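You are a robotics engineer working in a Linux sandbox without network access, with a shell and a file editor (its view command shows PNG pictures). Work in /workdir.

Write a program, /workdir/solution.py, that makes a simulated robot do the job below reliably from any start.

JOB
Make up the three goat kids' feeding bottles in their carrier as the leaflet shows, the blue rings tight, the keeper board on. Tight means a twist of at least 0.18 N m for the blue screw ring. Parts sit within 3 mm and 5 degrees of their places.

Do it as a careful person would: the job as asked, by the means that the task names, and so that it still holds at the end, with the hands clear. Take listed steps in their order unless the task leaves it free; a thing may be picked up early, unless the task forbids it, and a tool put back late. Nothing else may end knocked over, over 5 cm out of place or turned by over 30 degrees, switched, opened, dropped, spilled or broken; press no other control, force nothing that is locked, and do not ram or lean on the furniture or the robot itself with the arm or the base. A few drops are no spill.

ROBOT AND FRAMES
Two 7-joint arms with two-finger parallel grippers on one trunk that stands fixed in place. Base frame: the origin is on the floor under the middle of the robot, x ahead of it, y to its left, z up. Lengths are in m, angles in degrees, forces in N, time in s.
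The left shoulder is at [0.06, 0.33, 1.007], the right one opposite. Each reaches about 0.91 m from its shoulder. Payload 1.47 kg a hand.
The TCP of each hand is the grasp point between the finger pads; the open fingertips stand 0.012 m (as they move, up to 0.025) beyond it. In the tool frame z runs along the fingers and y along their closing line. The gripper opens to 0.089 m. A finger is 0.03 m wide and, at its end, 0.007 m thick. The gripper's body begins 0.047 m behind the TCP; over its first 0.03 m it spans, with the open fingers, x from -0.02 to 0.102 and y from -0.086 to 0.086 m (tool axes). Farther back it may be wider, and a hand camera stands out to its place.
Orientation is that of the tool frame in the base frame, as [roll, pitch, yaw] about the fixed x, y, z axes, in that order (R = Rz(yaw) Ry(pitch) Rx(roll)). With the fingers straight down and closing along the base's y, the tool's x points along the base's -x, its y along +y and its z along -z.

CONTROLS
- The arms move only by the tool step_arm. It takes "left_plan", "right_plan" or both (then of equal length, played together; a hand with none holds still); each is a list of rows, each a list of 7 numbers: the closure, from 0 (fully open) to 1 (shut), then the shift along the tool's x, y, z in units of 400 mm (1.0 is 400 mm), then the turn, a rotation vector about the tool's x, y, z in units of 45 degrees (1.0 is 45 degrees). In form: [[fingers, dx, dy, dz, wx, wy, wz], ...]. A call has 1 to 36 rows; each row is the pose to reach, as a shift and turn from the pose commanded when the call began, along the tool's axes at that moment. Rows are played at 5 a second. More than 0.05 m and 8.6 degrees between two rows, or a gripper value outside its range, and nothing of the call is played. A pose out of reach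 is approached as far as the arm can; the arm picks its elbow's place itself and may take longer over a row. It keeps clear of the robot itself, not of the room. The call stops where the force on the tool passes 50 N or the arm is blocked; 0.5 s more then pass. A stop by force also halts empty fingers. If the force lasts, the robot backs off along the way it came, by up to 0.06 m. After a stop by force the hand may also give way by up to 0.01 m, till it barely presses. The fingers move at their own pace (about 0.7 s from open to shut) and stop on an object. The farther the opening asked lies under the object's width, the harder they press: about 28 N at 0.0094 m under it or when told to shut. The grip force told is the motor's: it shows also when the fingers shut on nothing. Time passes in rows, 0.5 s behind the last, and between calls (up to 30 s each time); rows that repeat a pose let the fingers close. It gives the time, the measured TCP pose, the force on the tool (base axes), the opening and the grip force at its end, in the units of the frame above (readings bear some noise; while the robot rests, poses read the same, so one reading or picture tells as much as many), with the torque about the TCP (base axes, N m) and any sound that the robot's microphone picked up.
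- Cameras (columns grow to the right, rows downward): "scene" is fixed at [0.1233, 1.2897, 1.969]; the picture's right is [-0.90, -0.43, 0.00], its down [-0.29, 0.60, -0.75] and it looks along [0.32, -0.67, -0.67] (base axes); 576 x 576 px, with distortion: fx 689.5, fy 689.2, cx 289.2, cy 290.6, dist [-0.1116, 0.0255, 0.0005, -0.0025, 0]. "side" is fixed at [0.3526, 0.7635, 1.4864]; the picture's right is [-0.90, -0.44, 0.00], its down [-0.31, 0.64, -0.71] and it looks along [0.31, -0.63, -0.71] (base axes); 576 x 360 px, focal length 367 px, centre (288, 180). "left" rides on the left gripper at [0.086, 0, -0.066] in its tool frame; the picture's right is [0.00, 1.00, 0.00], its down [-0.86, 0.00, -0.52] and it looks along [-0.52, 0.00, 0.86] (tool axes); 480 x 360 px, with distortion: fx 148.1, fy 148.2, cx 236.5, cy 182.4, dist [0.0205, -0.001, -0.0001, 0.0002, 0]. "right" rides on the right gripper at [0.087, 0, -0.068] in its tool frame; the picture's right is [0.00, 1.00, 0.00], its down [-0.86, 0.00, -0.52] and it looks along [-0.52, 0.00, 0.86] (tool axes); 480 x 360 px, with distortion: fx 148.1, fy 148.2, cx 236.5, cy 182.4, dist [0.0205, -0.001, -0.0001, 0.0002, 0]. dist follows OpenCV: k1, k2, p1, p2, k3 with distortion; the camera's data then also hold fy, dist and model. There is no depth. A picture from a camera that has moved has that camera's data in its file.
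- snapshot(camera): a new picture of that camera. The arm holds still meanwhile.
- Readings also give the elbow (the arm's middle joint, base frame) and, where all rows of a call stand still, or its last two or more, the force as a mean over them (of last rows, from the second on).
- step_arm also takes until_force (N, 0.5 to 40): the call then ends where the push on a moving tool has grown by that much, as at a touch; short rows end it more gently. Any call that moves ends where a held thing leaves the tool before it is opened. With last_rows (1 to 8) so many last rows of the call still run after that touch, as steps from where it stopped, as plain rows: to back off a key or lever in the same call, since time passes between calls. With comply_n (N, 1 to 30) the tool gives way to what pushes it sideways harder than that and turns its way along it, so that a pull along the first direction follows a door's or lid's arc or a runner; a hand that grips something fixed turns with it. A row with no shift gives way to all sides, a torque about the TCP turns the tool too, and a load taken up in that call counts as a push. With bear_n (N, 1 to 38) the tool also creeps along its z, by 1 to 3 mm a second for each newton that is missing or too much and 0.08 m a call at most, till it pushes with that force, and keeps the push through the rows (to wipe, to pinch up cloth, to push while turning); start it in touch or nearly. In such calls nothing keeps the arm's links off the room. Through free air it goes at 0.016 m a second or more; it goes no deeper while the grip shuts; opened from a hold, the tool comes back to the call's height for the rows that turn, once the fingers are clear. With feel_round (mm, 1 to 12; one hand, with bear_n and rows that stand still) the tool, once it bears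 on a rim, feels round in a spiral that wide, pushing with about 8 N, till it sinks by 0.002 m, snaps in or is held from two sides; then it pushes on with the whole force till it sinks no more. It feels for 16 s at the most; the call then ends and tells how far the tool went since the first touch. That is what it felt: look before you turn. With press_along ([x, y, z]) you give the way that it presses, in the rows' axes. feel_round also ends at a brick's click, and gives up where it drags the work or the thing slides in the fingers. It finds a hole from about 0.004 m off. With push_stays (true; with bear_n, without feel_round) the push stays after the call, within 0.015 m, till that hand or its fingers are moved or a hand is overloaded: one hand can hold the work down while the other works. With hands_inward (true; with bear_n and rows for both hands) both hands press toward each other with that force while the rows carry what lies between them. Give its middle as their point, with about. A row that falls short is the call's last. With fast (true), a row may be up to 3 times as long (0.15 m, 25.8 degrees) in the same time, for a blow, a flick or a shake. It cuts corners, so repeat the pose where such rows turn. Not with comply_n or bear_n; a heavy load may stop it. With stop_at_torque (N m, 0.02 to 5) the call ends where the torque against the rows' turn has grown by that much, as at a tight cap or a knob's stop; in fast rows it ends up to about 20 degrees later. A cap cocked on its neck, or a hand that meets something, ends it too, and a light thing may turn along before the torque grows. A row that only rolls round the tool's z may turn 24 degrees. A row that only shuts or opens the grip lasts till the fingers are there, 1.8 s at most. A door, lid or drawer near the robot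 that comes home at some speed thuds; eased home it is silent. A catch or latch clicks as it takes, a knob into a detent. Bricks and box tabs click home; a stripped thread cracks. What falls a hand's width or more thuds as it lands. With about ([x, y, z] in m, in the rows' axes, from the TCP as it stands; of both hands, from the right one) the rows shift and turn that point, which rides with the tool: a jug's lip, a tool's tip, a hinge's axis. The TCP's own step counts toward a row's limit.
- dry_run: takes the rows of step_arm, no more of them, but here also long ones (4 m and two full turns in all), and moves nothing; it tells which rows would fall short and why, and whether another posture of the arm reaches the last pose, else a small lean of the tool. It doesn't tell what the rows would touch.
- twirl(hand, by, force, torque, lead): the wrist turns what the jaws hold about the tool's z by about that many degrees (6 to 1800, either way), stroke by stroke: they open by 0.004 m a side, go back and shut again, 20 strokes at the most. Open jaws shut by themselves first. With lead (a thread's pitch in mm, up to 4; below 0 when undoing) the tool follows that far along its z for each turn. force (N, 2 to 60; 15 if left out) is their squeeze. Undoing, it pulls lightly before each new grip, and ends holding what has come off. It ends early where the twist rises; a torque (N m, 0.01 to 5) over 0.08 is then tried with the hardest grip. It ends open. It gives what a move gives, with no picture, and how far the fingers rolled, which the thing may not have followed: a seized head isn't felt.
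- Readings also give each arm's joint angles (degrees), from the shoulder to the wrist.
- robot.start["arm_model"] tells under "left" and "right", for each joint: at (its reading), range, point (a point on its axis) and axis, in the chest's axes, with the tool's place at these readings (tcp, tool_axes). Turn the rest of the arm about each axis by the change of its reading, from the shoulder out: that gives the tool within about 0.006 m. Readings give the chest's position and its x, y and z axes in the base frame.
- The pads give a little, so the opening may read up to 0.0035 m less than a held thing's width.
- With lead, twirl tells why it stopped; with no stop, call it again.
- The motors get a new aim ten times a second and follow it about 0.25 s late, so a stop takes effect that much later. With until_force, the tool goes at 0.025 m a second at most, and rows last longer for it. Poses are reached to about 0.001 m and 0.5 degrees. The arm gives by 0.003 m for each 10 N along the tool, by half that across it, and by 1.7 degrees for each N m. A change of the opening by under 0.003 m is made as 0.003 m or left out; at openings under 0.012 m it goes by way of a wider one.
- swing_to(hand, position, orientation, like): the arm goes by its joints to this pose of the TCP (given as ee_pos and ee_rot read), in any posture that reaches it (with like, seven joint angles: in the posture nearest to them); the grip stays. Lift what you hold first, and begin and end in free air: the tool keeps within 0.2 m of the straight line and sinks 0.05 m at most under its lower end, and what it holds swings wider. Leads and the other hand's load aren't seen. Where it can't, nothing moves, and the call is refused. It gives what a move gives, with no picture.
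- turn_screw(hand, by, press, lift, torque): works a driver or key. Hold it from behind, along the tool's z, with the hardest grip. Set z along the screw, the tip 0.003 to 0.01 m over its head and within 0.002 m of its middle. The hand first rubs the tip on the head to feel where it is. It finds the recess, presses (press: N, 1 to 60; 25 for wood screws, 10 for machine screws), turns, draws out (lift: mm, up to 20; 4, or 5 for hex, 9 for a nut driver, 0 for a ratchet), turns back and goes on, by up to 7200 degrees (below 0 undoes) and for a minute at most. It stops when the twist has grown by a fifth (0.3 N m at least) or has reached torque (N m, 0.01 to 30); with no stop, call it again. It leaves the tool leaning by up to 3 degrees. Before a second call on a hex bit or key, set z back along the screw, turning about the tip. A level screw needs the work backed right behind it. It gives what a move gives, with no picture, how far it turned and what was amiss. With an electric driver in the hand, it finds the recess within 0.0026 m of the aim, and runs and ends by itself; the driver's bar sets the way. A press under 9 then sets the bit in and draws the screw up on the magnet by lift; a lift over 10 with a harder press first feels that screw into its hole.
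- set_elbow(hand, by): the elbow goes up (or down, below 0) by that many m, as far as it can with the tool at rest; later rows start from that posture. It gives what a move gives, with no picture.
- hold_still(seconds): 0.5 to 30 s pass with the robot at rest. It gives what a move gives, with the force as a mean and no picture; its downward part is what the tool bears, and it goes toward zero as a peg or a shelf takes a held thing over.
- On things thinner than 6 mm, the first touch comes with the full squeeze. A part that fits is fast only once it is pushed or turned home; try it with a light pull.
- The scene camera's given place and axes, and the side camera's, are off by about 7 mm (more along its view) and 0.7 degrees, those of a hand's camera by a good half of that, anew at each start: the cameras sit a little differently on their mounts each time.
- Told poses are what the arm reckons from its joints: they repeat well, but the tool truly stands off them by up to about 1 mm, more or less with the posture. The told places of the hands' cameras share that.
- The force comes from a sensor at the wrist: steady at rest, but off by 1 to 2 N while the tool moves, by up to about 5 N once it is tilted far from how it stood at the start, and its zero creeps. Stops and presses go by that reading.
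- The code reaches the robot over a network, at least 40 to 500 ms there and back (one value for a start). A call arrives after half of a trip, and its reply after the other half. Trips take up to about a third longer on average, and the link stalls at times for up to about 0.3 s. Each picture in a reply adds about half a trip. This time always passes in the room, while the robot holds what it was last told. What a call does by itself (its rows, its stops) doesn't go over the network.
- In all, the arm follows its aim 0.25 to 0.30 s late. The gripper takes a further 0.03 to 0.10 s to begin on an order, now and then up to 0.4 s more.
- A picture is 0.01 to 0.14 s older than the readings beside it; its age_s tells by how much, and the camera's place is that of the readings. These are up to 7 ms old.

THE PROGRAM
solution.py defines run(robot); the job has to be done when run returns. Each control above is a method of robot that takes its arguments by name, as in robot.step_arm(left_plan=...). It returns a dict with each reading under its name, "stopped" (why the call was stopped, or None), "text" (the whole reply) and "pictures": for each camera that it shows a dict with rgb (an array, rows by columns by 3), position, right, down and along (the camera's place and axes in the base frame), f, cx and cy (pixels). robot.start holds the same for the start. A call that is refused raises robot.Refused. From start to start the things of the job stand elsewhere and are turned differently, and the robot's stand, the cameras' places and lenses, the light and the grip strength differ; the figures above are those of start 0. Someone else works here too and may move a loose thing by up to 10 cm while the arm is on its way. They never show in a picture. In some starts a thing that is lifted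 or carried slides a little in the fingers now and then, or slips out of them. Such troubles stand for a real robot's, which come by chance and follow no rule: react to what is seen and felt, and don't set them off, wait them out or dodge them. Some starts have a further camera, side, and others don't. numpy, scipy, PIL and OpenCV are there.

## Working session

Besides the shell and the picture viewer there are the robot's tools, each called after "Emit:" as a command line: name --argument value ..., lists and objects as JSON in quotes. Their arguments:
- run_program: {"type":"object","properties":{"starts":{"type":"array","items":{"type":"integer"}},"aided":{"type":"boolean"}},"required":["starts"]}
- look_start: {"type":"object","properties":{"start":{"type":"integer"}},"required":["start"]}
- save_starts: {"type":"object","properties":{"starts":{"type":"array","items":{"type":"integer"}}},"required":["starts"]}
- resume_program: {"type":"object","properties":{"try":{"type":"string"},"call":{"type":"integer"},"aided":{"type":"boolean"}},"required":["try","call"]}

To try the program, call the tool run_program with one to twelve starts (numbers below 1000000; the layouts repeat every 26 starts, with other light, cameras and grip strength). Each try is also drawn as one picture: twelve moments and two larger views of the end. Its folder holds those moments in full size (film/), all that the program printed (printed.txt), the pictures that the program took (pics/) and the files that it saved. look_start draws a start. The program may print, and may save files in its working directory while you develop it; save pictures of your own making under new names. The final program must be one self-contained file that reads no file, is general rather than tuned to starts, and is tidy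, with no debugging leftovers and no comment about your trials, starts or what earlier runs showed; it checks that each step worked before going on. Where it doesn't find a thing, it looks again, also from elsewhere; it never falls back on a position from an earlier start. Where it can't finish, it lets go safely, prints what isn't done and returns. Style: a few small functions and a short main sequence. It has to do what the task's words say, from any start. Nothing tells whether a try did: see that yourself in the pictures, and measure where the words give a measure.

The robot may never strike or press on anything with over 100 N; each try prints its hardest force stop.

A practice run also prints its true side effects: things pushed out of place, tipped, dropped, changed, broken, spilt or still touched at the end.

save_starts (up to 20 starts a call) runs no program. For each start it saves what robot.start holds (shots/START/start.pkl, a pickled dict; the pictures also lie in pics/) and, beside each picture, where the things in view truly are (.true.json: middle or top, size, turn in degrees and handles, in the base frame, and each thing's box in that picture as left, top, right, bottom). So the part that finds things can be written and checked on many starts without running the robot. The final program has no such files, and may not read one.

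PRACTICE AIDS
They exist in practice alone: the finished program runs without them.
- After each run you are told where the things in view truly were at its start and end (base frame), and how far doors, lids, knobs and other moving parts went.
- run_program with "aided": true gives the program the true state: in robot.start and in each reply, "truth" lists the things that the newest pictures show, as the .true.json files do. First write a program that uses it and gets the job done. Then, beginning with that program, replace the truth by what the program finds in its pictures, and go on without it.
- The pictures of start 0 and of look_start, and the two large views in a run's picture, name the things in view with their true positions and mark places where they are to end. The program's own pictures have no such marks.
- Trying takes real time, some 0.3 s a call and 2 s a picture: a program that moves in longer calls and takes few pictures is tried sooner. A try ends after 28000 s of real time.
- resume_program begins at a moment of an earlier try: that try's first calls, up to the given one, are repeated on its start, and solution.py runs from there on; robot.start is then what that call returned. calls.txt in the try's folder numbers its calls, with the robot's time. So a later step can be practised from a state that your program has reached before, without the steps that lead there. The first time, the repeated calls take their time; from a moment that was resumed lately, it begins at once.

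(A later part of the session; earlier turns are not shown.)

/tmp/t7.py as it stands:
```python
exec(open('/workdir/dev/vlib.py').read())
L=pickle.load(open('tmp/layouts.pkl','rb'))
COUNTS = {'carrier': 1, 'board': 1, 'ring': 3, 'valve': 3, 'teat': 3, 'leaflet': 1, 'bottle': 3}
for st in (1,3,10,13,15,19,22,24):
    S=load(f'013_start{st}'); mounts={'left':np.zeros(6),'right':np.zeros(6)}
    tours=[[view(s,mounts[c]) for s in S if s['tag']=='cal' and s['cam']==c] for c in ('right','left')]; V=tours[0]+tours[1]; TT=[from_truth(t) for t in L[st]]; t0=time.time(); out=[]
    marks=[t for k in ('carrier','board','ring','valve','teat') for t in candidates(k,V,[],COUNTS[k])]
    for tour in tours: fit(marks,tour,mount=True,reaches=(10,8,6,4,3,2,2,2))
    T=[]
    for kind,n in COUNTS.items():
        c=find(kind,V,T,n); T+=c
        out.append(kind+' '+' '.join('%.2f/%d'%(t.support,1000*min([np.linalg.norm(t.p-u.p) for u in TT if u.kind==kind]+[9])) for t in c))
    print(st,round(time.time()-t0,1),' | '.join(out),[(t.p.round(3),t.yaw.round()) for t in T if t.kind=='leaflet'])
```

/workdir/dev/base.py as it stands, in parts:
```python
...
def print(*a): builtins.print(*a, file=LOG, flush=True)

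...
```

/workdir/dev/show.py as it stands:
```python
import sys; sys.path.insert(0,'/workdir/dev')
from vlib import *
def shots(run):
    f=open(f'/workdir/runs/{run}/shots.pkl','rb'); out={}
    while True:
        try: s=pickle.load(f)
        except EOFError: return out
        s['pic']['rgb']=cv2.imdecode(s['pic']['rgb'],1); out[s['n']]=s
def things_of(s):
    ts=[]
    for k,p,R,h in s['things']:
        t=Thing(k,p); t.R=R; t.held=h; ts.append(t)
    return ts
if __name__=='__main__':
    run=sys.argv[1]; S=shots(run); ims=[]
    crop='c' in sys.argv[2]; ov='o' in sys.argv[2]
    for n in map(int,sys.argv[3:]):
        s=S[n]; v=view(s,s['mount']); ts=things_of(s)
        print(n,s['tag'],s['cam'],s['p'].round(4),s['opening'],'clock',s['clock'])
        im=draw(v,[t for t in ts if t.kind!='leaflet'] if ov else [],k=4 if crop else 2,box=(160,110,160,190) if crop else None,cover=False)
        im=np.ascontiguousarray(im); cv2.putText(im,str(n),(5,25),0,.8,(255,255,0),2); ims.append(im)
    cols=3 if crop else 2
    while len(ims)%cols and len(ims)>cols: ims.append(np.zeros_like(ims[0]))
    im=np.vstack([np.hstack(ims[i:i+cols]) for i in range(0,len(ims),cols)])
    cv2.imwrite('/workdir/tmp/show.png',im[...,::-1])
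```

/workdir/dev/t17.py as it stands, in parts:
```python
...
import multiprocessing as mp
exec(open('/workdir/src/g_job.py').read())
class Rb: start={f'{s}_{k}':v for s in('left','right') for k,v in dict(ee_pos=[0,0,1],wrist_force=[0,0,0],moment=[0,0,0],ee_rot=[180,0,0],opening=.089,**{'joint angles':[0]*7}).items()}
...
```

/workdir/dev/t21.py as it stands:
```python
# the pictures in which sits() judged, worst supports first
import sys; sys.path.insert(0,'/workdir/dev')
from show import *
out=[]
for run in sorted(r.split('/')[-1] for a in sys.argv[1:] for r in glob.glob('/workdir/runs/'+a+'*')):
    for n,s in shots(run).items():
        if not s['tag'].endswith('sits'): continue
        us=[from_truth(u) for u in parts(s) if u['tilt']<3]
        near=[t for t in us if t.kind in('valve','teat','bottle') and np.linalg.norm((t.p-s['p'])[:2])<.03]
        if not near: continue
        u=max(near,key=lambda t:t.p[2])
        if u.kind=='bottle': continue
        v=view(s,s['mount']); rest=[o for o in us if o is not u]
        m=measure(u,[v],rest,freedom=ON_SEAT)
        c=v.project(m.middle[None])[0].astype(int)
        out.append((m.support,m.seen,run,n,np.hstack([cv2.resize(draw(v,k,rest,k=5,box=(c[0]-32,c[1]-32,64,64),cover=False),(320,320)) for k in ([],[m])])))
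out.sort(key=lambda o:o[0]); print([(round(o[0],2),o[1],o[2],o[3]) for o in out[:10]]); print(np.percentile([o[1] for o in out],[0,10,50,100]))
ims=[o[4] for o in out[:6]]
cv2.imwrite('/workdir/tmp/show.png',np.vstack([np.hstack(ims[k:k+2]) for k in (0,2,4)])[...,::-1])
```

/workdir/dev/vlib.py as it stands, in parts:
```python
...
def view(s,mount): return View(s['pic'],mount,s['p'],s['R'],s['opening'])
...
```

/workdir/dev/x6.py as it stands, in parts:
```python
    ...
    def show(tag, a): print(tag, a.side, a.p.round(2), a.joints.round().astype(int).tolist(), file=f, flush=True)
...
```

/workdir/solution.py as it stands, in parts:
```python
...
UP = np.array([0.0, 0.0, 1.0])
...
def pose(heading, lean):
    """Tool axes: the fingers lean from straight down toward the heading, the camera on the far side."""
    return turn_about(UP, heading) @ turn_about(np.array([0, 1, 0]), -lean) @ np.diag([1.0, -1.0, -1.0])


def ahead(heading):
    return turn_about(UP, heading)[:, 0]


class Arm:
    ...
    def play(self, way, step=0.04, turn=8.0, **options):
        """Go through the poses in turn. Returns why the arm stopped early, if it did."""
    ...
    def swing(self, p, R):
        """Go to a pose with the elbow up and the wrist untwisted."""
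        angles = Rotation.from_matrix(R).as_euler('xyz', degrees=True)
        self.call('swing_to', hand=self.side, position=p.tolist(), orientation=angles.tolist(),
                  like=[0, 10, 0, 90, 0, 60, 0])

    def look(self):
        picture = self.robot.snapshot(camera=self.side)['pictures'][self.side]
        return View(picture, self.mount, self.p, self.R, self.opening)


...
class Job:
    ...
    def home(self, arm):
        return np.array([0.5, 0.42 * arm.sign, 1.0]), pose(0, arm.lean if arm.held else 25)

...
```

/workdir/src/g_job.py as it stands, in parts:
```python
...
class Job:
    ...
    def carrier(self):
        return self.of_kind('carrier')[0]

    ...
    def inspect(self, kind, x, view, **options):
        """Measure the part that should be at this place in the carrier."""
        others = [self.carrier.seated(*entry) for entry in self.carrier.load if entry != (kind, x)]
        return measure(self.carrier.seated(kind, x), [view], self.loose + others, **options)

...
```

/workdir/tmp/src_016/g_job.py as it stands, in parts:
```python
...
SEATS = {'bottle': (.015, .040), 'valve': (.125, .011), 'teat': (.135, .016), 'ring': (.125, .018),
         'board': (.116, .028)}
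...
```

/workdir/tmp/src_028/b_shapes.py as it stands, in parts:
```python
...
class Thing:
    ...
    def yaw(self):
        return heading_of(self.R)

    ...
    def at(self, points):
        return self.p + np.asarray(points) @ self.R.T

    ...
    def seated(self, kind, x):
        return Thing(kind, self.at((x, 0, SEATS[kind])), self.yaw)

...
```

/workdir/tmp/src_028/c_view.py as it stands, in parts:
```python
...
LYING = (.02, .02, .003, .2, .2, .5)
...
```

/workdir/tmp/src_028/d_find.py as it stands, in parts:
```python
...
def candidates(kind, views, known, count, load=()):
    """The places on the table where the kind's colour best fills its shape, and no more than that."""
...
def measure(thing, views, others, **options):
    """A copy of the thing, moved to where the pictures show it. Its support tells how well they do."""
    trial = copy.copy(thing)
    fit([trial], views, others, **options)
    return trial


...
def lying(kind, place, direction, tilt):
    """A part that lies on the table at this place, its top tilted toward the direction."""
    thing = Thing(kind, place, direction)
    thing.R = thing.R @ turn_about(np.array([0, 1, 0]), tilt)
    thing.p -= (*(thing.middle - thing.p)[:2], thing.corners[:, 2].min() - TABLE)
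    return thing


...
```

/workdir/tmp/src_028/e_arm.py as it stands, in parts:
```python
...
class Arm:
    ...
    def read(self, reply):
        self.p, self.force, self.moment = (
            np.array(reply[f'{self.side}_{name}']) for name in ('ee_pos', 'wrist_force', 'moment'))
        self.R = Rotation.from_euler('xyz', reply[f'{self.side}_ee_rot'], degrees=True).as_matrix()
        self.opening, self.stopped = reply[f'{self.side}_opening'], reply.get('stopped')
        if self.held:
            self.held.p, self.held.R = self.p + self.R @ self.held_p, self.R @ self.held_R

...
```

View /workdir/tmp/show.png

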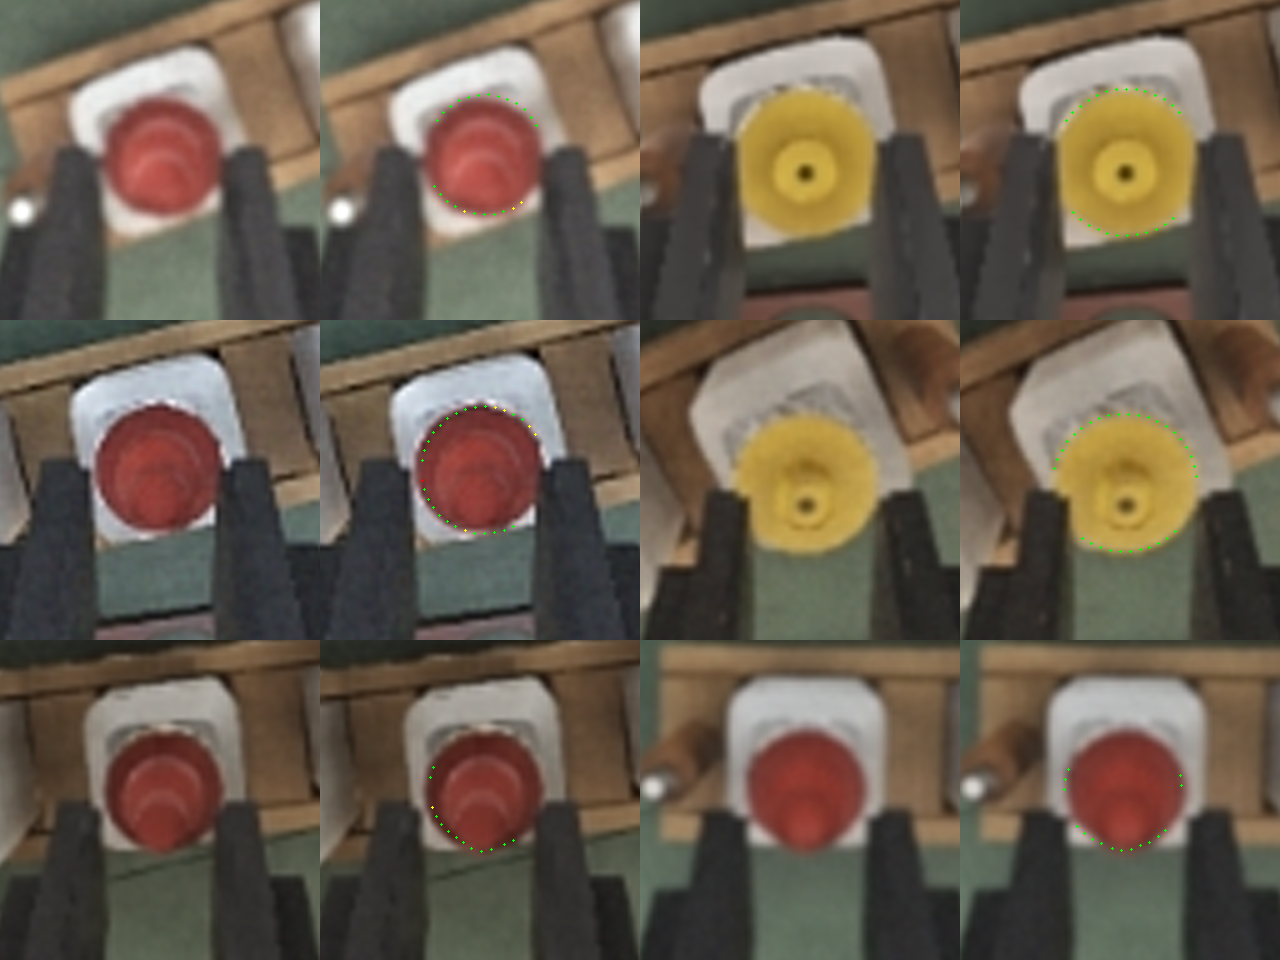

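```bash
cd /workdir && python3 - <<'EOF'
s=open('src/g_job.py').read()
old="""        others = [self.carrier.seated(*entry) for entry in self.carrier.load if entry != (kind, x)]
"""
new="""        others = [self.carrier.seated(k, at) for k, at in self.carrier.load if at != x or SEATS[k] > SEATS[kind]]
"""
assert old in s
open('src/g_job.py','w').write(s.replace(old,new))
s=open('dev/t21.py').read()
s=s.replace("rest=[o for o in us if o is not u]","rest=[o for o in us if o is not u and (o.kind=='carrier' or np.linalg.norm((o.p-u.p)[:2])>.02)]")
s=s.replace("out.sort(","print('dz',np.percentile(DZ,[0,5,50,95,100]).round(4),'dxy',np.percentile(DX,[50,95,100]).round(4)); out.sort(").replace("out=[]","out=[];DZ=[];DX=[]").replace("        c=v.project","        DZ.append(m.p[2]-u.p[2]); DX.append(np.hypot(*(m.p-u.p)[:2])); c=v.project")
open('dev/t21.py','w').write(s)
EOF
python3 dev/t21.py 028; cat dev/vlib.py
```

```text
dz [-0.0058 -0.0034 -0.001   0.0003  0.0025] dxy [0.0009 0.0019 0.0044]
[(np.float64(0.37), 58, '028_start52', 67), (np.float64(0.39), 67, '028_start56', 72), (np.float64(0.39), 68, '028_start57', 68), (np.float64(0.42), 64, '028_start64', 68), (np.float64(0.42), 64, '028_start62', 75), (np.float64(0.42), 66, '028_start59', 66), (np.float64(0.43), 66, '028_start61', 68), (np.float64(0.43), 69, '028_start60', 64), (np.float64(0.44), 71, '028_start58', 64), (np.float64(0.44), 66, '028_start53', 81)]
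[20.  27.6 37.  71. ]
import pickle, sys, time, glob
sys.path.insert(0,'/workdir/dev')
from mont import mont
exec(''.join(open(f).read() for f in sorted(glob.glob('/workdir/src/[a-f]_*.py'))))
KIND={'carrier':'carrier','feeding':'bottle','valve':'valve','teat':'teat','ring':'ring','keeper':'board'}
HALF={'carrier':.0675,'bottle':.059,'valve':.0114,'teat':.024,'ring':.011,'board':.006}
def kind_of(t): return next(v for k,v in KIND.items() if k in t['name'])
def from_truth(t):
    k=kind_of(t); T=Thing(k,np.subtract(t['centre'],[0,0,HALF[k]]),t['yaw']); T.tilt0=t['tilt']
    if abs(T.p[2]-TABLE)<.0012: T.p[2]=TABLE
    T.p0=T.p.copy(); T.yaw0=t['yaw']; return T
def load(run): return pickle.load(open(f'/workdir/runs/{run}/shots.pkl','rb'))
def view(s,mount): return View(s['pic'],mount,s['p'],s['R'],s['opening'])
def draw(v,things,others=(),k=3,box=None,cover=True):
    im=cv2.resize(v.picture['rgb'],None,fx=k,fy=k,interpolation=cv2.INTER_CUBIC)
    if cover:
        c=cv2.resize((v.cover([])>8).astype(np.uint8),None,fx=k,fy=k,interpolation=cv2.INTER_NEAREST)
        im[(cv2.dilate(c,np.ones((3,3)))-c)>0]=(255,0,255)
    for t in things:
        places,normals=outlines(v,t,v.cover([u for u in (*things,*others) if u is not t]))
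        if len(places):
            o=edge_offsets(v,places,normals,t.kind,2); px=v.project(places)
            for p,d in zip(px,o):
                cv2.circle(im,tuple(np.int32((p+.5)*k-.5)),1,(0,255,0) if abs(d)<1 else (255,255,0) if np.isfinite(d) else (255,0,0),-1)
    if box is not None: x,y,w,h=box; im=im[max(0,y*k):(y+h)*k,max(0,x*k):(x+w)*k]
    return im
np.set_printoptions(suppress=True,linewidth=160)
def parts(s): return [t for t in s['truth'] if any(k in t['name'] for k in KIND) and 'leaflet' not in t['name']]
```

```bash
cd /workdir && sed -i "s/if not s\['tag'\].endswith('sits'): continue/if not s['tag'].endswith('sits') or s['opening']>.035: continue/" dev/t21.py && python3 dev/t21.py 028 026; grep -E "DROP|SEARCHED" runs/028_start55/log.txt | cut -c1-330; grep -c . runs/028_start55/calls.txt; grep -h "DROP.*bottle" runs/0*/log.txt | cut -c1-260
```

```text
dz [-0.0058 -0.0033 -0.001   0.0007  0.0027] dxy [0.0011 0.002  0.0024]
[(np.float64(0.84), 25, '028_start57', 49), (np.float64(0.86), 37, '028_start58', 44), (np.float64(0.87), 41, '026_start51', 41), (np.float64(0.9), 43, '026_start40', 50), (np.float64(0.91), 23, '028_start56', 49), (np.float64(0.92), 28, '026_start46', 54), (np.float64(0.92), 41, '028_start53', 38), (np.float64(0.92), 28, '028_start54', 41), (np.float64(0.93), 32, '026_start43', 41), (np.float64(0.93), 44, '028_start57', 41)]
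[20.  28.4 37.  46. ]
  80.1    DROP left [0.6425, 0.2585, 1.0233] 0.0 bottle {'name': 'square feeding bottle', 'centre': [0.708, 0.397, 0.799], 'size': [0.052, 0.052, 0.118], 'yaw': -98.0, 'tilt': 0, 'foot_top_z': [0.74, 0.858]}
313
  84.9    DROP left [0.7379, 0.4677, 0.8887] 0.0 bottle {'name': 'square feeding bottle', 'centre': [0.735, 0.469, 0.799], 'size': [0.052, 0.052, 0.118], 'yaw': -94.0, 'tilt': 0, 'foot_top_z': [0.74, 0.858]}
  57.0    DROP left [0.6331, 0.1335, 1.0236] 0.0 bottle {'name': 'square feeding bottle', 'centre': [0.713, 0.391, 0.799], 'size': [0.052, 0.052, 0.118], 'yaw': -75.0, 'tilt': 0, 'foot_top_z': [0.74, 0.858]}
 100.4    DROP left [0.6926, 0.4095, 0.8891] 0.0 bottle {'name': 'square feeding bottle', 'centre': [0.693, 0.414, 0.799], 'size': [0.052, 0.052, 0.118], 'yaw': -87.0, 'tilt': 0, 'foot_top_z': [0.74, 0.858]}
  80.1    DROP left [0.6425, 0.2585, 1.0233] 0.0 bottle {'name': 'square feeding bottle', 'centre': [0.708, 0.397, 0.799], 'size': [0.052, 0.052, 0.118], 'yaw': -98.0, 'tilt': 0, 'foot_top_z': [0.74, 0.858]}
```

```bash
cd /workdir && head -30 runs/028_start55/log.txt | cut -c1-200 | tail -22; cat dev/drops.py; python3 - <<'EOF'
import sys; sys.path.insert(0,'/workdir/dev')
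from show import *
S=shots('028_start55')
for n,s in list(S.items())[:30]: print(n,s['tag'][-28:],s['cam'],s['p'].round(2),end=' | ')
EOF
```

```text
  46.8 survey ['c0.93', 'b0.98', 'r0.96', 'r0.97', 'r0.91', 'v0.86', 'v0.85', 'v0.85', 't0.88', 't0.96', 't0.89', 'l0.78', 'b0.99', 'b0.96', 'b0.61'] mounts [('[1.7 -1.6 2.5]', [-0.47, -0.24, -0.16]),
  77.7 take #11 left True bottle [0.618 0.326 0.761] h-40 l15 open 0.0347 q[-29,16,28,116,4,39,-46]
  80.1    TEXT 31 fit_part/put_on/aim heard: thud
  80.1    TEXT 31 fit_part/put_on/aim stopped in row 7 (left hand): the held thing left the tool; the commanded pose is now the 
  80.1    DROP left [0.6425, 0.2585, 1.0233] 0.0 bottle {'name': 'square feeding bottle', 'centre': [0.708, 0.397, 0.799], 'size': [0.052, 0.052, 0.118], 'yaw': -98.0, 'tilt': 0, 'foot_top_z': [0.74, 
  80.1 TROUBLE in aim the left arm stopped: stopped in row 7 (left hand): the held thing left the tool; the commanded pose is now the measured one call 33
 221.2 TROUBLE in search a bottle is lost call 99
 240.2   MOVED #39 target [0.559 0.433] by [-83.9 175.3] bottle e[14.4 -32.9 33.0] tilt90/0 y0.2 s0.99/475
 240.2 take #39 left False bottle [0.559 0.433 0.74 ] h-47 l15 open 0.0493 q[-31,22,39,107,-5,44,-39]
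 244.5   MOVED #40 side [0.697 0.528] by [-0.9 9.3] bottle e[0.5 -2.9 -0.0] tilt0/0 y-1.7 s0.61/265
 244.5   UNSEEN #40 bottle e[14.4 -32.9 33.0] tilt90/0 y0.2 s0.99/475
 247.4   UNSEEN #41 bottle e[14.4 -32.9 33.0] tilt90/0 y0.2 s0.99/475
 383.3 TROUBLE in search a bottle is lost call 171
 399.1   UNSEEN #69 bottle e[14.4 -32.9 33.0] tilt90/0 y0.2 s0.99/475
 401.8   UNSEEN #70 bottle e[14.4 -32.9 33.0] tilt90/0 y0.2 s0.99/475
 539.1 TROUBLE in search a bottle is lost call 241
 555.1   UNSEEN #98 bottle e[14.4 -32.9 33.0] tilt90/0 y0.2 s0.99/475
 558.1   UNSEEN #99 bottle e[14.4 -32.9 33.0] tilt90/0 y0.2 s0.99/475
 694.0 TROUBLE in search a bottle is lost call 311
 701.4 END cpu 75

# ======== dev: deliberate drops, to practise the recovery ========
import random
def drop(s, thing):
    a = s.left
    rnd = random.Random(int(abs(thing.p[0]) * 1e6))
    lean = rnd.choice([-30, 60, 70]); h = a.bearing(a.p) + rnd.uniform(-60, 60)
    p = np.array([rnd.uniform(.60, .66), rnd.uniform(-.12, -.02), 0.93])
    if lean < 0: p[0] = .57; p[1] = rnd.uniform(-.04, .0)
    p[:2] = s.free_spot(a, 20)[:2]; h = a.bearing(p) + rnd.uniform(-30, 30)
    a.play([(np.array([*a.p[:2], .93]), a.R), (p, pose(h, 20)), (p, pose(h, lean))])
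    a.play([(p - UP * .1, pose(h, lean))], until_force=4)
    a.jaws(.07); a.jaws(0); a.call('hold_still', seconds=2)
    G['truth'] = a.robot.snapshot(camera='scene')['truth']
    log('FALL', thing.kind, 'lean', lean, [(u['centre'], u['tilt']) for u in G['truth'] if thing.kind in u['name'] and u['centre'][2] < .86], 'call', G['calls'])
def _run(robot):
    job = Job(robot); job.survey()
    for step in STEPS[:3]: job.do_step(*step)
    for kind in ('valve', 'teat', 'ring'):
        try:
            thing = job.fetch(kind); drop(job, thing)
            job.empty_hands()
            job.set_down(job.take(thing)); log('DONE recovered', kind)
        except Trouble as t: log('TROUBLE gave up', kind, t); job.withdraw()
    job.set_down(job.take(job.of_kind('board')[0])); log('DONE board')
    job.withdraw()
1 survey/tour right [ 0.64 -0.2   0.92] | 2 survey/tour right [ 0.64 -0.12  0.92] | 3 survey/tour right [ 0.62 -0.16  0.92] | 4 survey/tour right [ 0.55 -0.3   0.98] | 5 survey/tour left [0.66 0.17 0.95] | 6 survey/tour left [0.62 0.2  0.95] | 7 survey/tour left [0.62 0.16 0.95] | 8 survey/tour left [0.62 0.22 0.95] | 9 survey/tour left [0.62 0.42 0.98] | 10 fit_part/fetch/try_to_take left [0.62 0.33 0.91] | 11 fit_part/fetch/try_to_take left [0.62 0.33 0.87] | 12 empty_hands/search/tour left [0.66 0.17 0.95] | 13 empty_hands/search/tour left [0.62 0.2  0.95] | 14 empty_hands/search/tour left [0.62 0.16 0.95] | 15 empty_hands/search/tour left [0.62 0.22 0.95] | 16 empty_hands/search/tour left [0.62 0.42 0.98] | 17 empty_hands/search/tour right [ 0.64 -0.2   0.92] | 18 empty_hands/search/tour right [ 0.64 -0.12  0.92] | 19 empty_hands/search/tour right [ 0.62 -0.16  0.92] | 20 empty_hands/search/tour right [ 0.55 -0.3   0.98] | 21 empty_hands/search/tour left [0.59 0.17 0.95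] | 22 empty_hands/search/tour left [0.55 0.2  0.95] | 23 empty_hands/search/tour left [0.55 0.16 0.95] | 24 empty_hands/search/tour left [0.55 0.22 0.95] | 25 empty_hands/search/tour left [0.55 0.42 0.98] | 26 empty_hands/search/tour right [ 0.57 -0.2   0.92] | 27 empty_hands/search/tour right [ 0.57 -0.12  0.92] | 28 empty_hands/search/tour right [ 0.55 -0.16  0.92] | 29 empty_hands/search/tour right [ 0.48 -0.3   0.98] | 30 empty_hands/search/tour left [0.71 0.17 0.95] | 
```

```bash
cd /workdir && python3 dev/show.py 028_start55 x 8 9 15 16 >/dev/null
```

```text
(no output)
```

View /workdir/tmp/show.png

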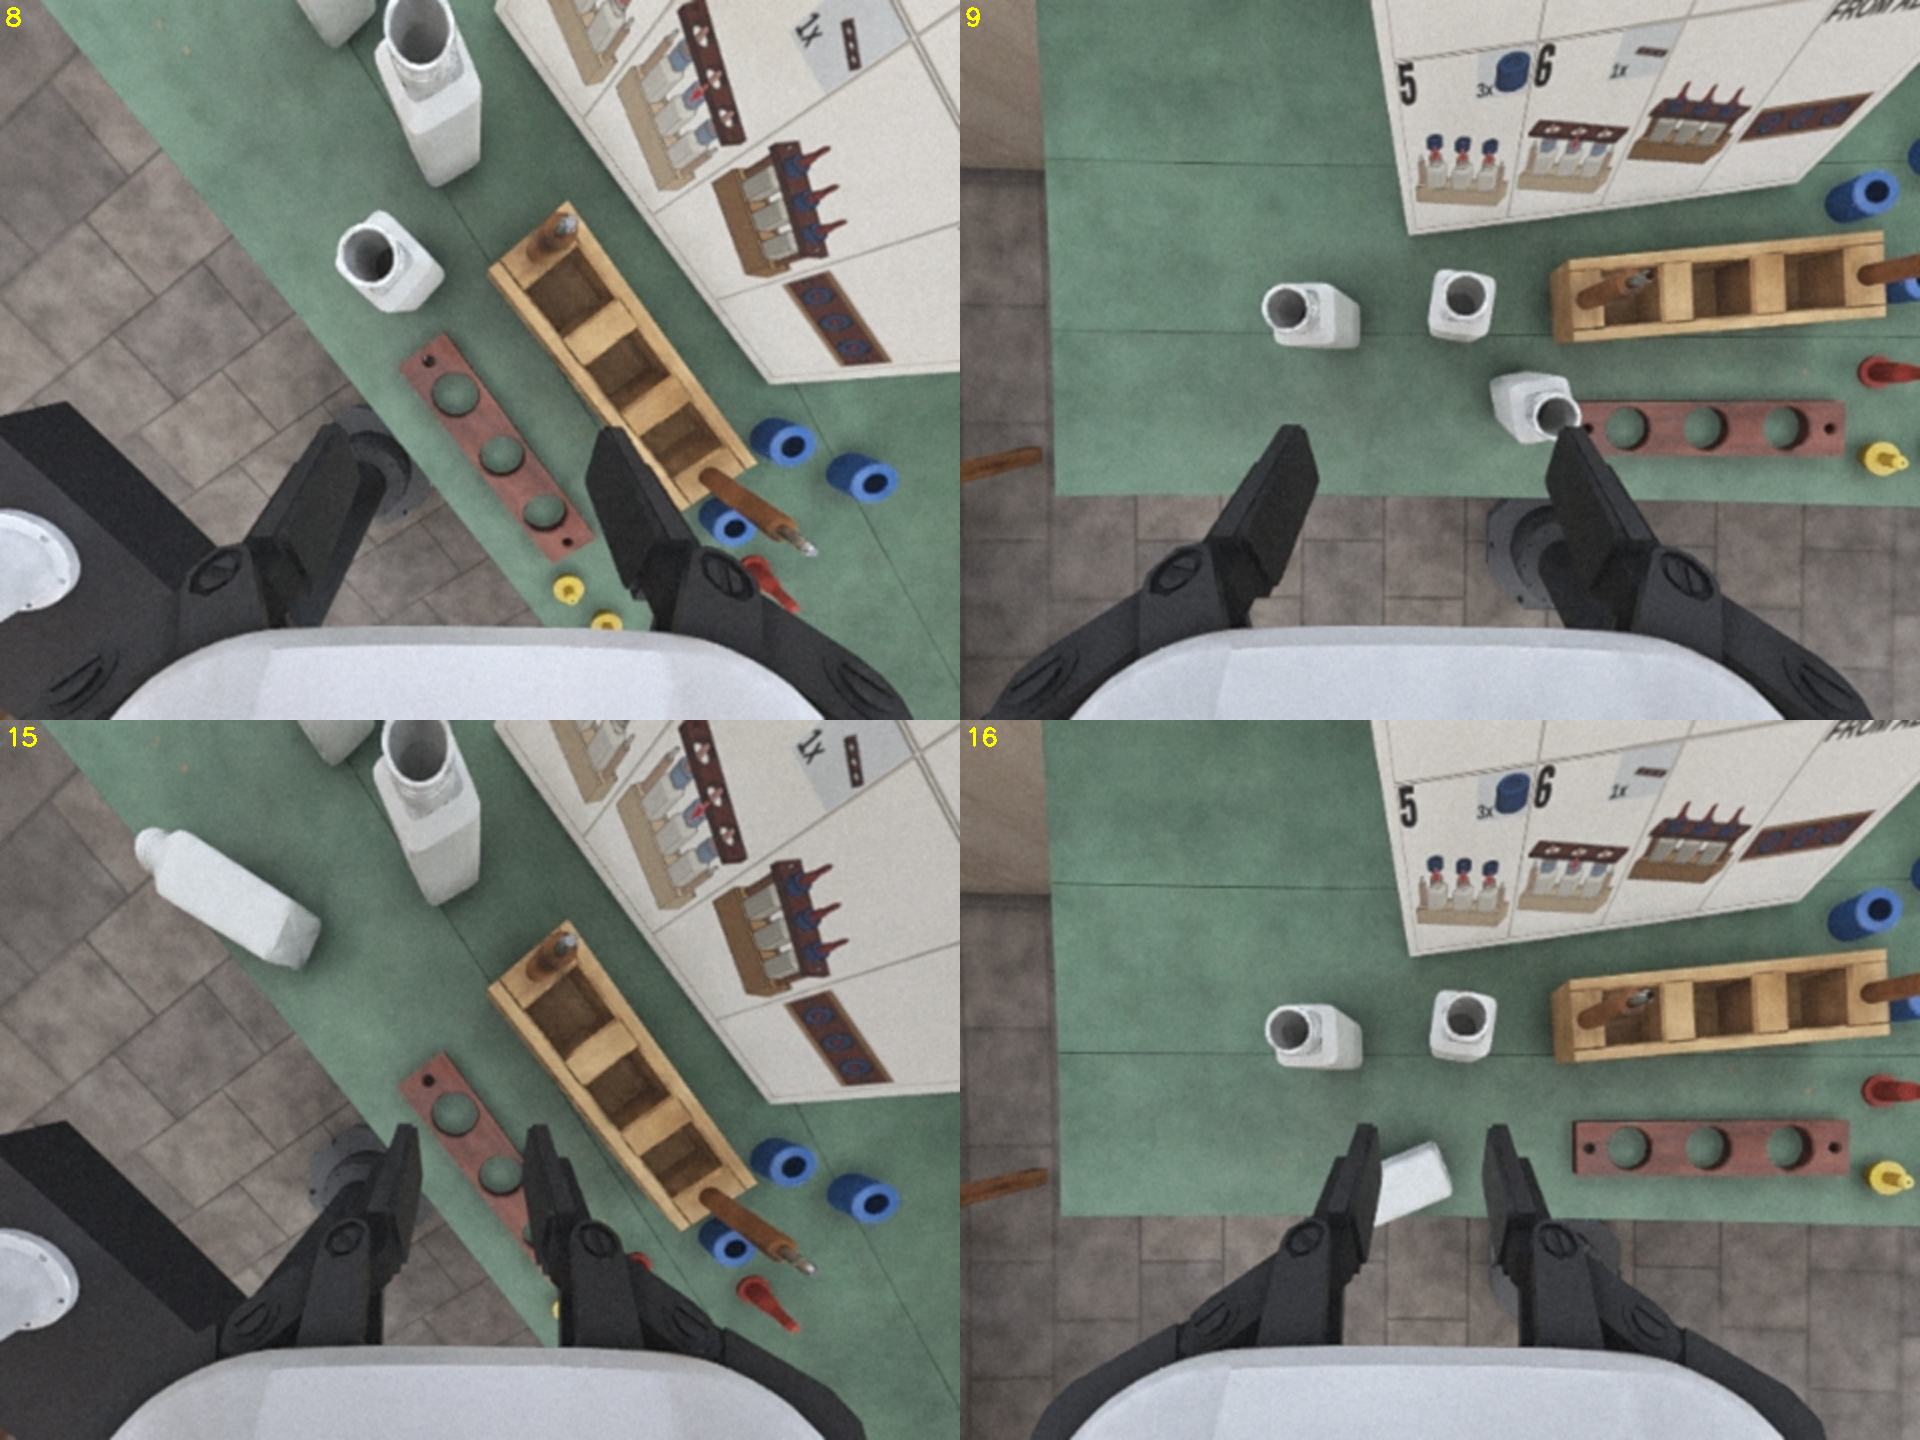

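```bash
cd /workdir && cat > dev/x9.py <<'EOF'

def run(robot):
    job = Job(robot); a = job.left
    T = robot.start['truth']; f = open('log.txt', 'w')
    b = min((t for t in T if 'feeding' in t['name']), key=lambda t: t['centre'][0] + t['centre'][1]); c = np.array(b['centre']); print(b, file=f)
    a.swing(*job.home(a))
    for h, l in ((0, 65), (60, 65), (-70, 65)):
        R = pose(h, l); eye = c - ahead(h) * .085 + UP * .085
        p = eye - R @ (.086, 0, -.066); p[2] = max(p[2], .89)
        a.play([(np.array([*a.p[:2], .97]), a.R), (np.array([*p[:2], .97]), R), (p, R), (p, R)]); a.look()
    a.play([(np.array([*a.p[:2], .97]), a.R)])
    for y in (.2, .05):
        a.play([(np.array([.76, y, .97]), pose(10, 85))] * 2); a.look()
EOF
cat src/*.py dev/x9.py > solution.py; ls tmp | head -50
```

```text
a.png
b.png
hues.pkl
layouts.pkl
m0.png
m1.png
m2.png
mounts.pkl
o1.txt
o2.txt
q.py
s1.png
show.png
show_teat.png
show_valve.png
src_016
src_019
src_028
stats.py
```

Emit:
run_program --starts '[0]' --aided true

```text
start 0: the program ran to its end; ended at 21 s after 12 calls; force stops 0; side effects: none; picture: runs/031_start0/film.png
truly, at the start (base frame, m): wooden bottle carrier middle [0.729, 0.137, 0.807], turned -87.0 degrees; square feeding bottle middle [0.555, 0.38, 0.799], turned -103.0 degrees; yellow flow valve middle [0.568, -0.014, 0.751], turned -116.0 degrees; red rubber teat middle [0.714, -0.063, 0.764], turned -65.0 degrees; square feeding bottle middle [0.565, 0.515, 0.799], turned -71.0 degrees; yellow flow valve middle [0.605, -0.1, 0.751], turned -87.0 degrees; red rubber teat middle [0.728, -0.139, 0.764], turned -98.0 degrees; square feeding bottle middle [0.718, 0.391, 0.799], turned -105.0 degrees; yellow flow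 valve middle [0.619, -0.166, 0.751], turned -71.0 degrees; red rubber teat middle [0.695, -0.215, 0.764], turned -81.0 degrees; dark keeper board middle [0.592, 0.185, 0.746], turned -101.0 degrees; blue screw ring middle [0.844, -0.05, 0.751], turned 24.0 degrees; blue screw ring middle [0.776, -0.054, 0.751], turned -4.0 degrees; blue screw ring middle [0.795, -0.155, 0.751], turned -22.0 degrees
truly, at the end (base frame, m): wooden bottle carrier middle [0.729, 0.137, 0.807], turned -87.0 degrees; square feeding bottle middle [0.555, 0.38, 0.799], turned -103.0 degrees; yellow flow valve middle [0.568, -0.014, 0.751], turned -116.0 degrees; red rubber teat middle [0.714, -0.063, 0.764], turned -65.0 degrees; square feeding bottle middle [0.565, 0.515, 0.799], turned -71.0 degrees; yellow flow valve middle [0.605, -0.1, 0.751], turned -87.0 degrees; red rubber teat middle [0.728, -0.139, 0.764], turned -98.0 degrees; square feeding bottle middle [0.718, 0.391, 0.799], turned -105.0 degrees; yellow flow valve middle [0.619, -0.166, 0.751], turned -71.0 degrees; red rubber teat middle [0.695, -0.215, 0.764], turned -81.0 degrees; dark keeper board middle [0.592, 0.185, 0.746], turned -101.0 degrees; blue screw ring middle [0.844, -0.05, 0.751], turned 24.0 degrees; blue screw ring middle [0.776, -0.054, 0.751], turned -4.0 degrees; blue screw ring middle [0.795, -0.155, 0.751], turned -22.0 degrees; bottle leaflet middle [0.928, 0.216, 0.873], turned -94.0 degrees
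```

```bash
cd /workdir && python3 - <<'EOF'
import cv2,glob,numpy as np
fs=sorted(glob.glob('runs/031_start0/pics/*left.png')); print(fs)
ims=[cv2.imread(f)[:290] for f in fs if '000_' not in f]
top=np.hstack([cv2.resize(i[60:260,165:315],None,fx=3,fy=3,interpolation=cv2.INTER_CUBIC) for i in ims[:3]])
bot=cv2.resize(ims[3][:250,15:465],None,fx=3,fy=3,interpolation=cv2.INTER_CUBIC)
cv2.imwrite('tmp/show.png',np.vstack([top,bot]))
EOF
```

```text
['runs/031_start0/pics/000_left.png', 'runs/031_start0/pics/004_left.png', 'runs/031_start0/pics/006_left.png', 'runs/031_start0/pics/009_left.png', 'runs/031_start0/pics/012_left.png', 'runs/031_start0/pics/015_left.png']
```

View /workdir/tmp/show.png

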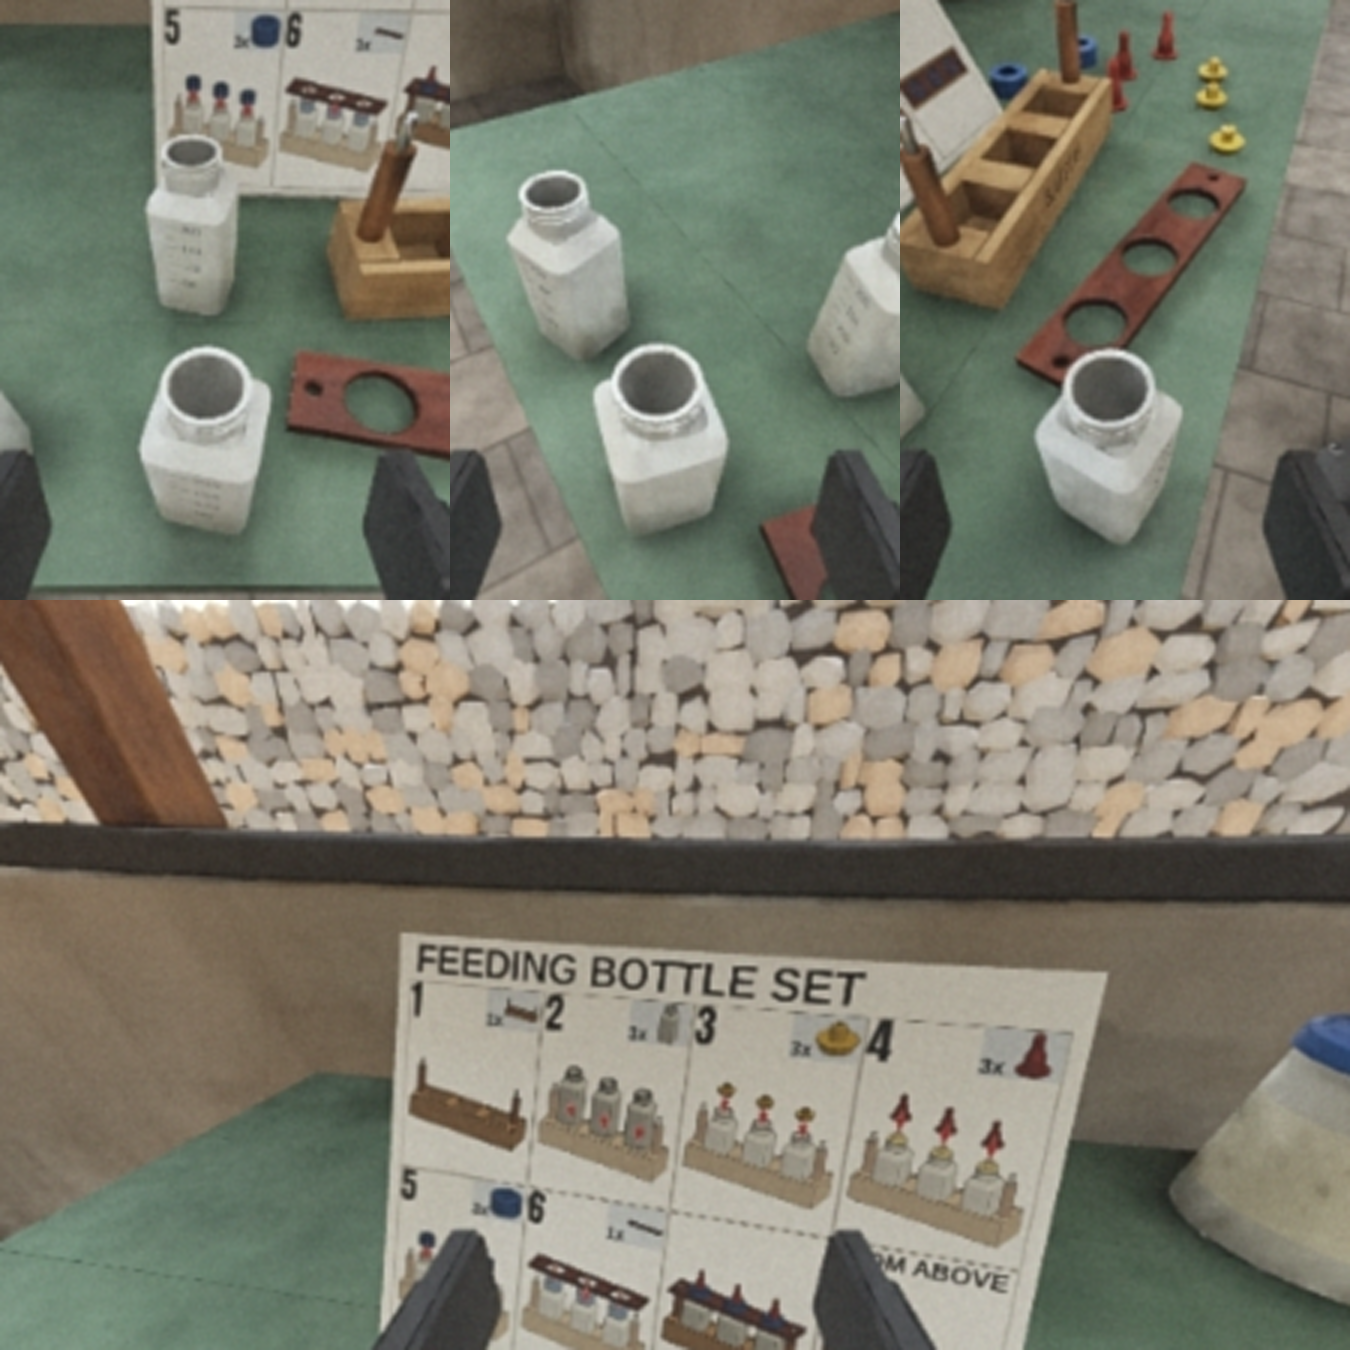

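```bash
cd /workdir; cat dev/t7.py; cat > dev/t22.py <<'EOF'
import sys; sys.path.insert(0,'/workdir/dev')
from show import *
S=shots('028_start55')
for first in (12,21,30):
    ss=[S[n] for n in range(first,first+9)]; views=[view(s,s['mount']) for s in ss]
    ts=things_of(ss[0]); lost=min((t for t in ts if t.kind=='bottle'),key=lambda t:np.linalg.norm(t.p[:2]-(.64,.26))); known=[t for t in ts if t is not lost]
    print([(g.p.round(3),g.yaw.round()) for g in candidates('bottle',views,known,3)])
    for g in candidates('bottle',views,known,2):
        nearest = sorted(views, key=lambda view: np.linalg.norm(view.eye - g.p))[:5]; t0=time.time()
        tr=[measure(lying('bottle',g.p,d,90),nearest,known,freedom=LYING) for d in range(0,360,45)]
        print([(round(float(t.support),2),t.seen,int(t.tilt)) for t in tr],time.time()-t0)
        b=max(tr,key=lambda t:t.support); print(b.at((0,0,.059)).round(4),b.R[:,2].round(2))
EOF
python3 dev/t22.py
```

```text
import sys,re; sys.path.insert(0,'/workdir/dev')
from show import *
from multiprocessing import Pool
def cases(prefix):
  for run in sorted(glob.glob(f'/workdir/runs/{prefix}*')):
    name=run.split('/')[-1]; L=open(run+'/log.txt').read().split('\n')
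    for l in L:
        m=re.match(r' *([\d.]+)   SEARCHED (\w+)',l)
        if m: yield name,float(m[1]),m[2]
def one(c):
    name,t0,kind=c; S=shots(name); ss=[s for s in S.values() if t0-45<s['clock']<=t0+.1 and 'search/tour' in s['tag']][-9:]
    views=[view(s,s['mount']) for s in ss]
    tr=[u for s in ss for u in s['truth'] if any(k in u['name'] for k in KIND) and 'leaflet' not in u['name']]
    ts=things_of(ss[0]); mine=[u for u in tr if kind in u['name']]
    if not mine: return f'{name} {kind} no truth'
    same=[t for t in ts if t.kind==kind]
    lost=max(same,key=lambda t:min(np.linalg.norm(t.at((0,0,HALF[kind]))-u['centre']) for u in mine))
    known=[t for t in ts if t is not lost]
    true=max(mine,key=lambda u:min(np.linalg.norm(t.at((0,0,HALF[kind]))-u['centre']) for t in same if t is not lost))
    t1=time.time(); t=find_lost(lost,views,known)
    def d(t): return 't%d s%.2f/%d e%.0f'%(t.tilt,t.support,t.seen,1000*np.linalg.norm(t.at((0,0,HALF[kind]))-true['centre']))+(' d%.0f'%np.degrees(np.arctan2(t.R[1,2],t.R[0,2])) if 20<t.tilt<165 else '')
    return f"{name[4:]} {kind} true {true['centre']} t{true['tilt']} | {t and d(t)} {time.time()-t1:.0f}s"
if __name__=='__main__':
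    with Pool(2) as p:
        for r in p.map(one,[c for a in sys.argv[1:] for c in cases(a)]): print(r)
[(array([0.564, 0.434, 0.74 ]), np.float64(-80.0)), (array([0.904, 0.058, 0.74 ]), np.float64(-110.0)), (array([0.94, 0.07, 0.74]), np.float64(-80.0))]
[(0.23, 419, 91), (0.18, 420, 90), (0.18, 495, 86), (0.14, 499, 86), (0.14, 508, 86), (0.2, 480, 91), (0.27, 464, 90), (0.35, 434, 90)] 0.7444353103637695
[0.5435 0.4588 0.7626] [ 0.62 -0.79 -0.  ]
[(0.08, 159, 94), (0.08, 222, 79), (0.3, 250, 90), (0.02, 133, 90), (0.0, 0, 89), (0.15, 4, 90), (0.0, 9, 89), (0.18, 200, 91)] 0.7468361854553223
[0.8993 0.0155 0.7646] [ 0.01  1.   -0.01]
[(array([0.556, 0.434, 0.74 ]), np.float64(-80.0)), (array([0.564, 0.398, 0.74 ]), np.float64(-80.0)), (array([0.888, 0.046, 0.74 ]), np.float64(-125.0))]
[(0.16, 507, 94), (0.2, 500, 87), (0.12, 496, 89), (0.18, 490, 89), (0.16, 505, 91), (0.16, 503, 91), (0.28, 509, 92), (0.26, 480, 92)] 0.7716999053955078
[0.5528 0.4648 0.7631] [ 0.11 -0.99 -0.05]
[(0.13, 471, 97), (0.1, 493, 88), (0.06, 476, 94), (0.08, 475, 93), (0.07, 507, 88), (0.07, 532, 91), (0.2, 504, 92), (0.07, 480, 92)] 0.7526133060455322
[0.5609 0.436  0.7664] [ 0.2  -0.98 -0.04]
[(array([0.572, 0.434, 0.74 ]), np.float64(-125.0)), (array([0.908, 0.05 , 0.74 ]), np.float64(-125.0)), (array([0.956, 0.102, 0.74 ]), np.float64(-110.0))]
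[(0.31, 363, 92), (0.19, 369, 93), (0.18, 373, 87), (0.05, 452, 90), (0.12, 388, 88), (0.11, 402, 87), (0.16, 402, 91), (0.25, 373, 87)] 0.7397572994232178
[0.5423 0.4353 0.7664] [ 0.99 -0.13 -0.04]
[(0.13, 195, 80), (0.07, 253, 85), (0.28, 270, 101), (0.01, 167, 89), (0.09, 45, 90), (0.09, 138, 83), (0.0, 75, 89), (0.18, 102, 77)] 0.7512524127960205
[0.9067 0.013  0.7537] [ 0.11  0.97 -0.19]
```

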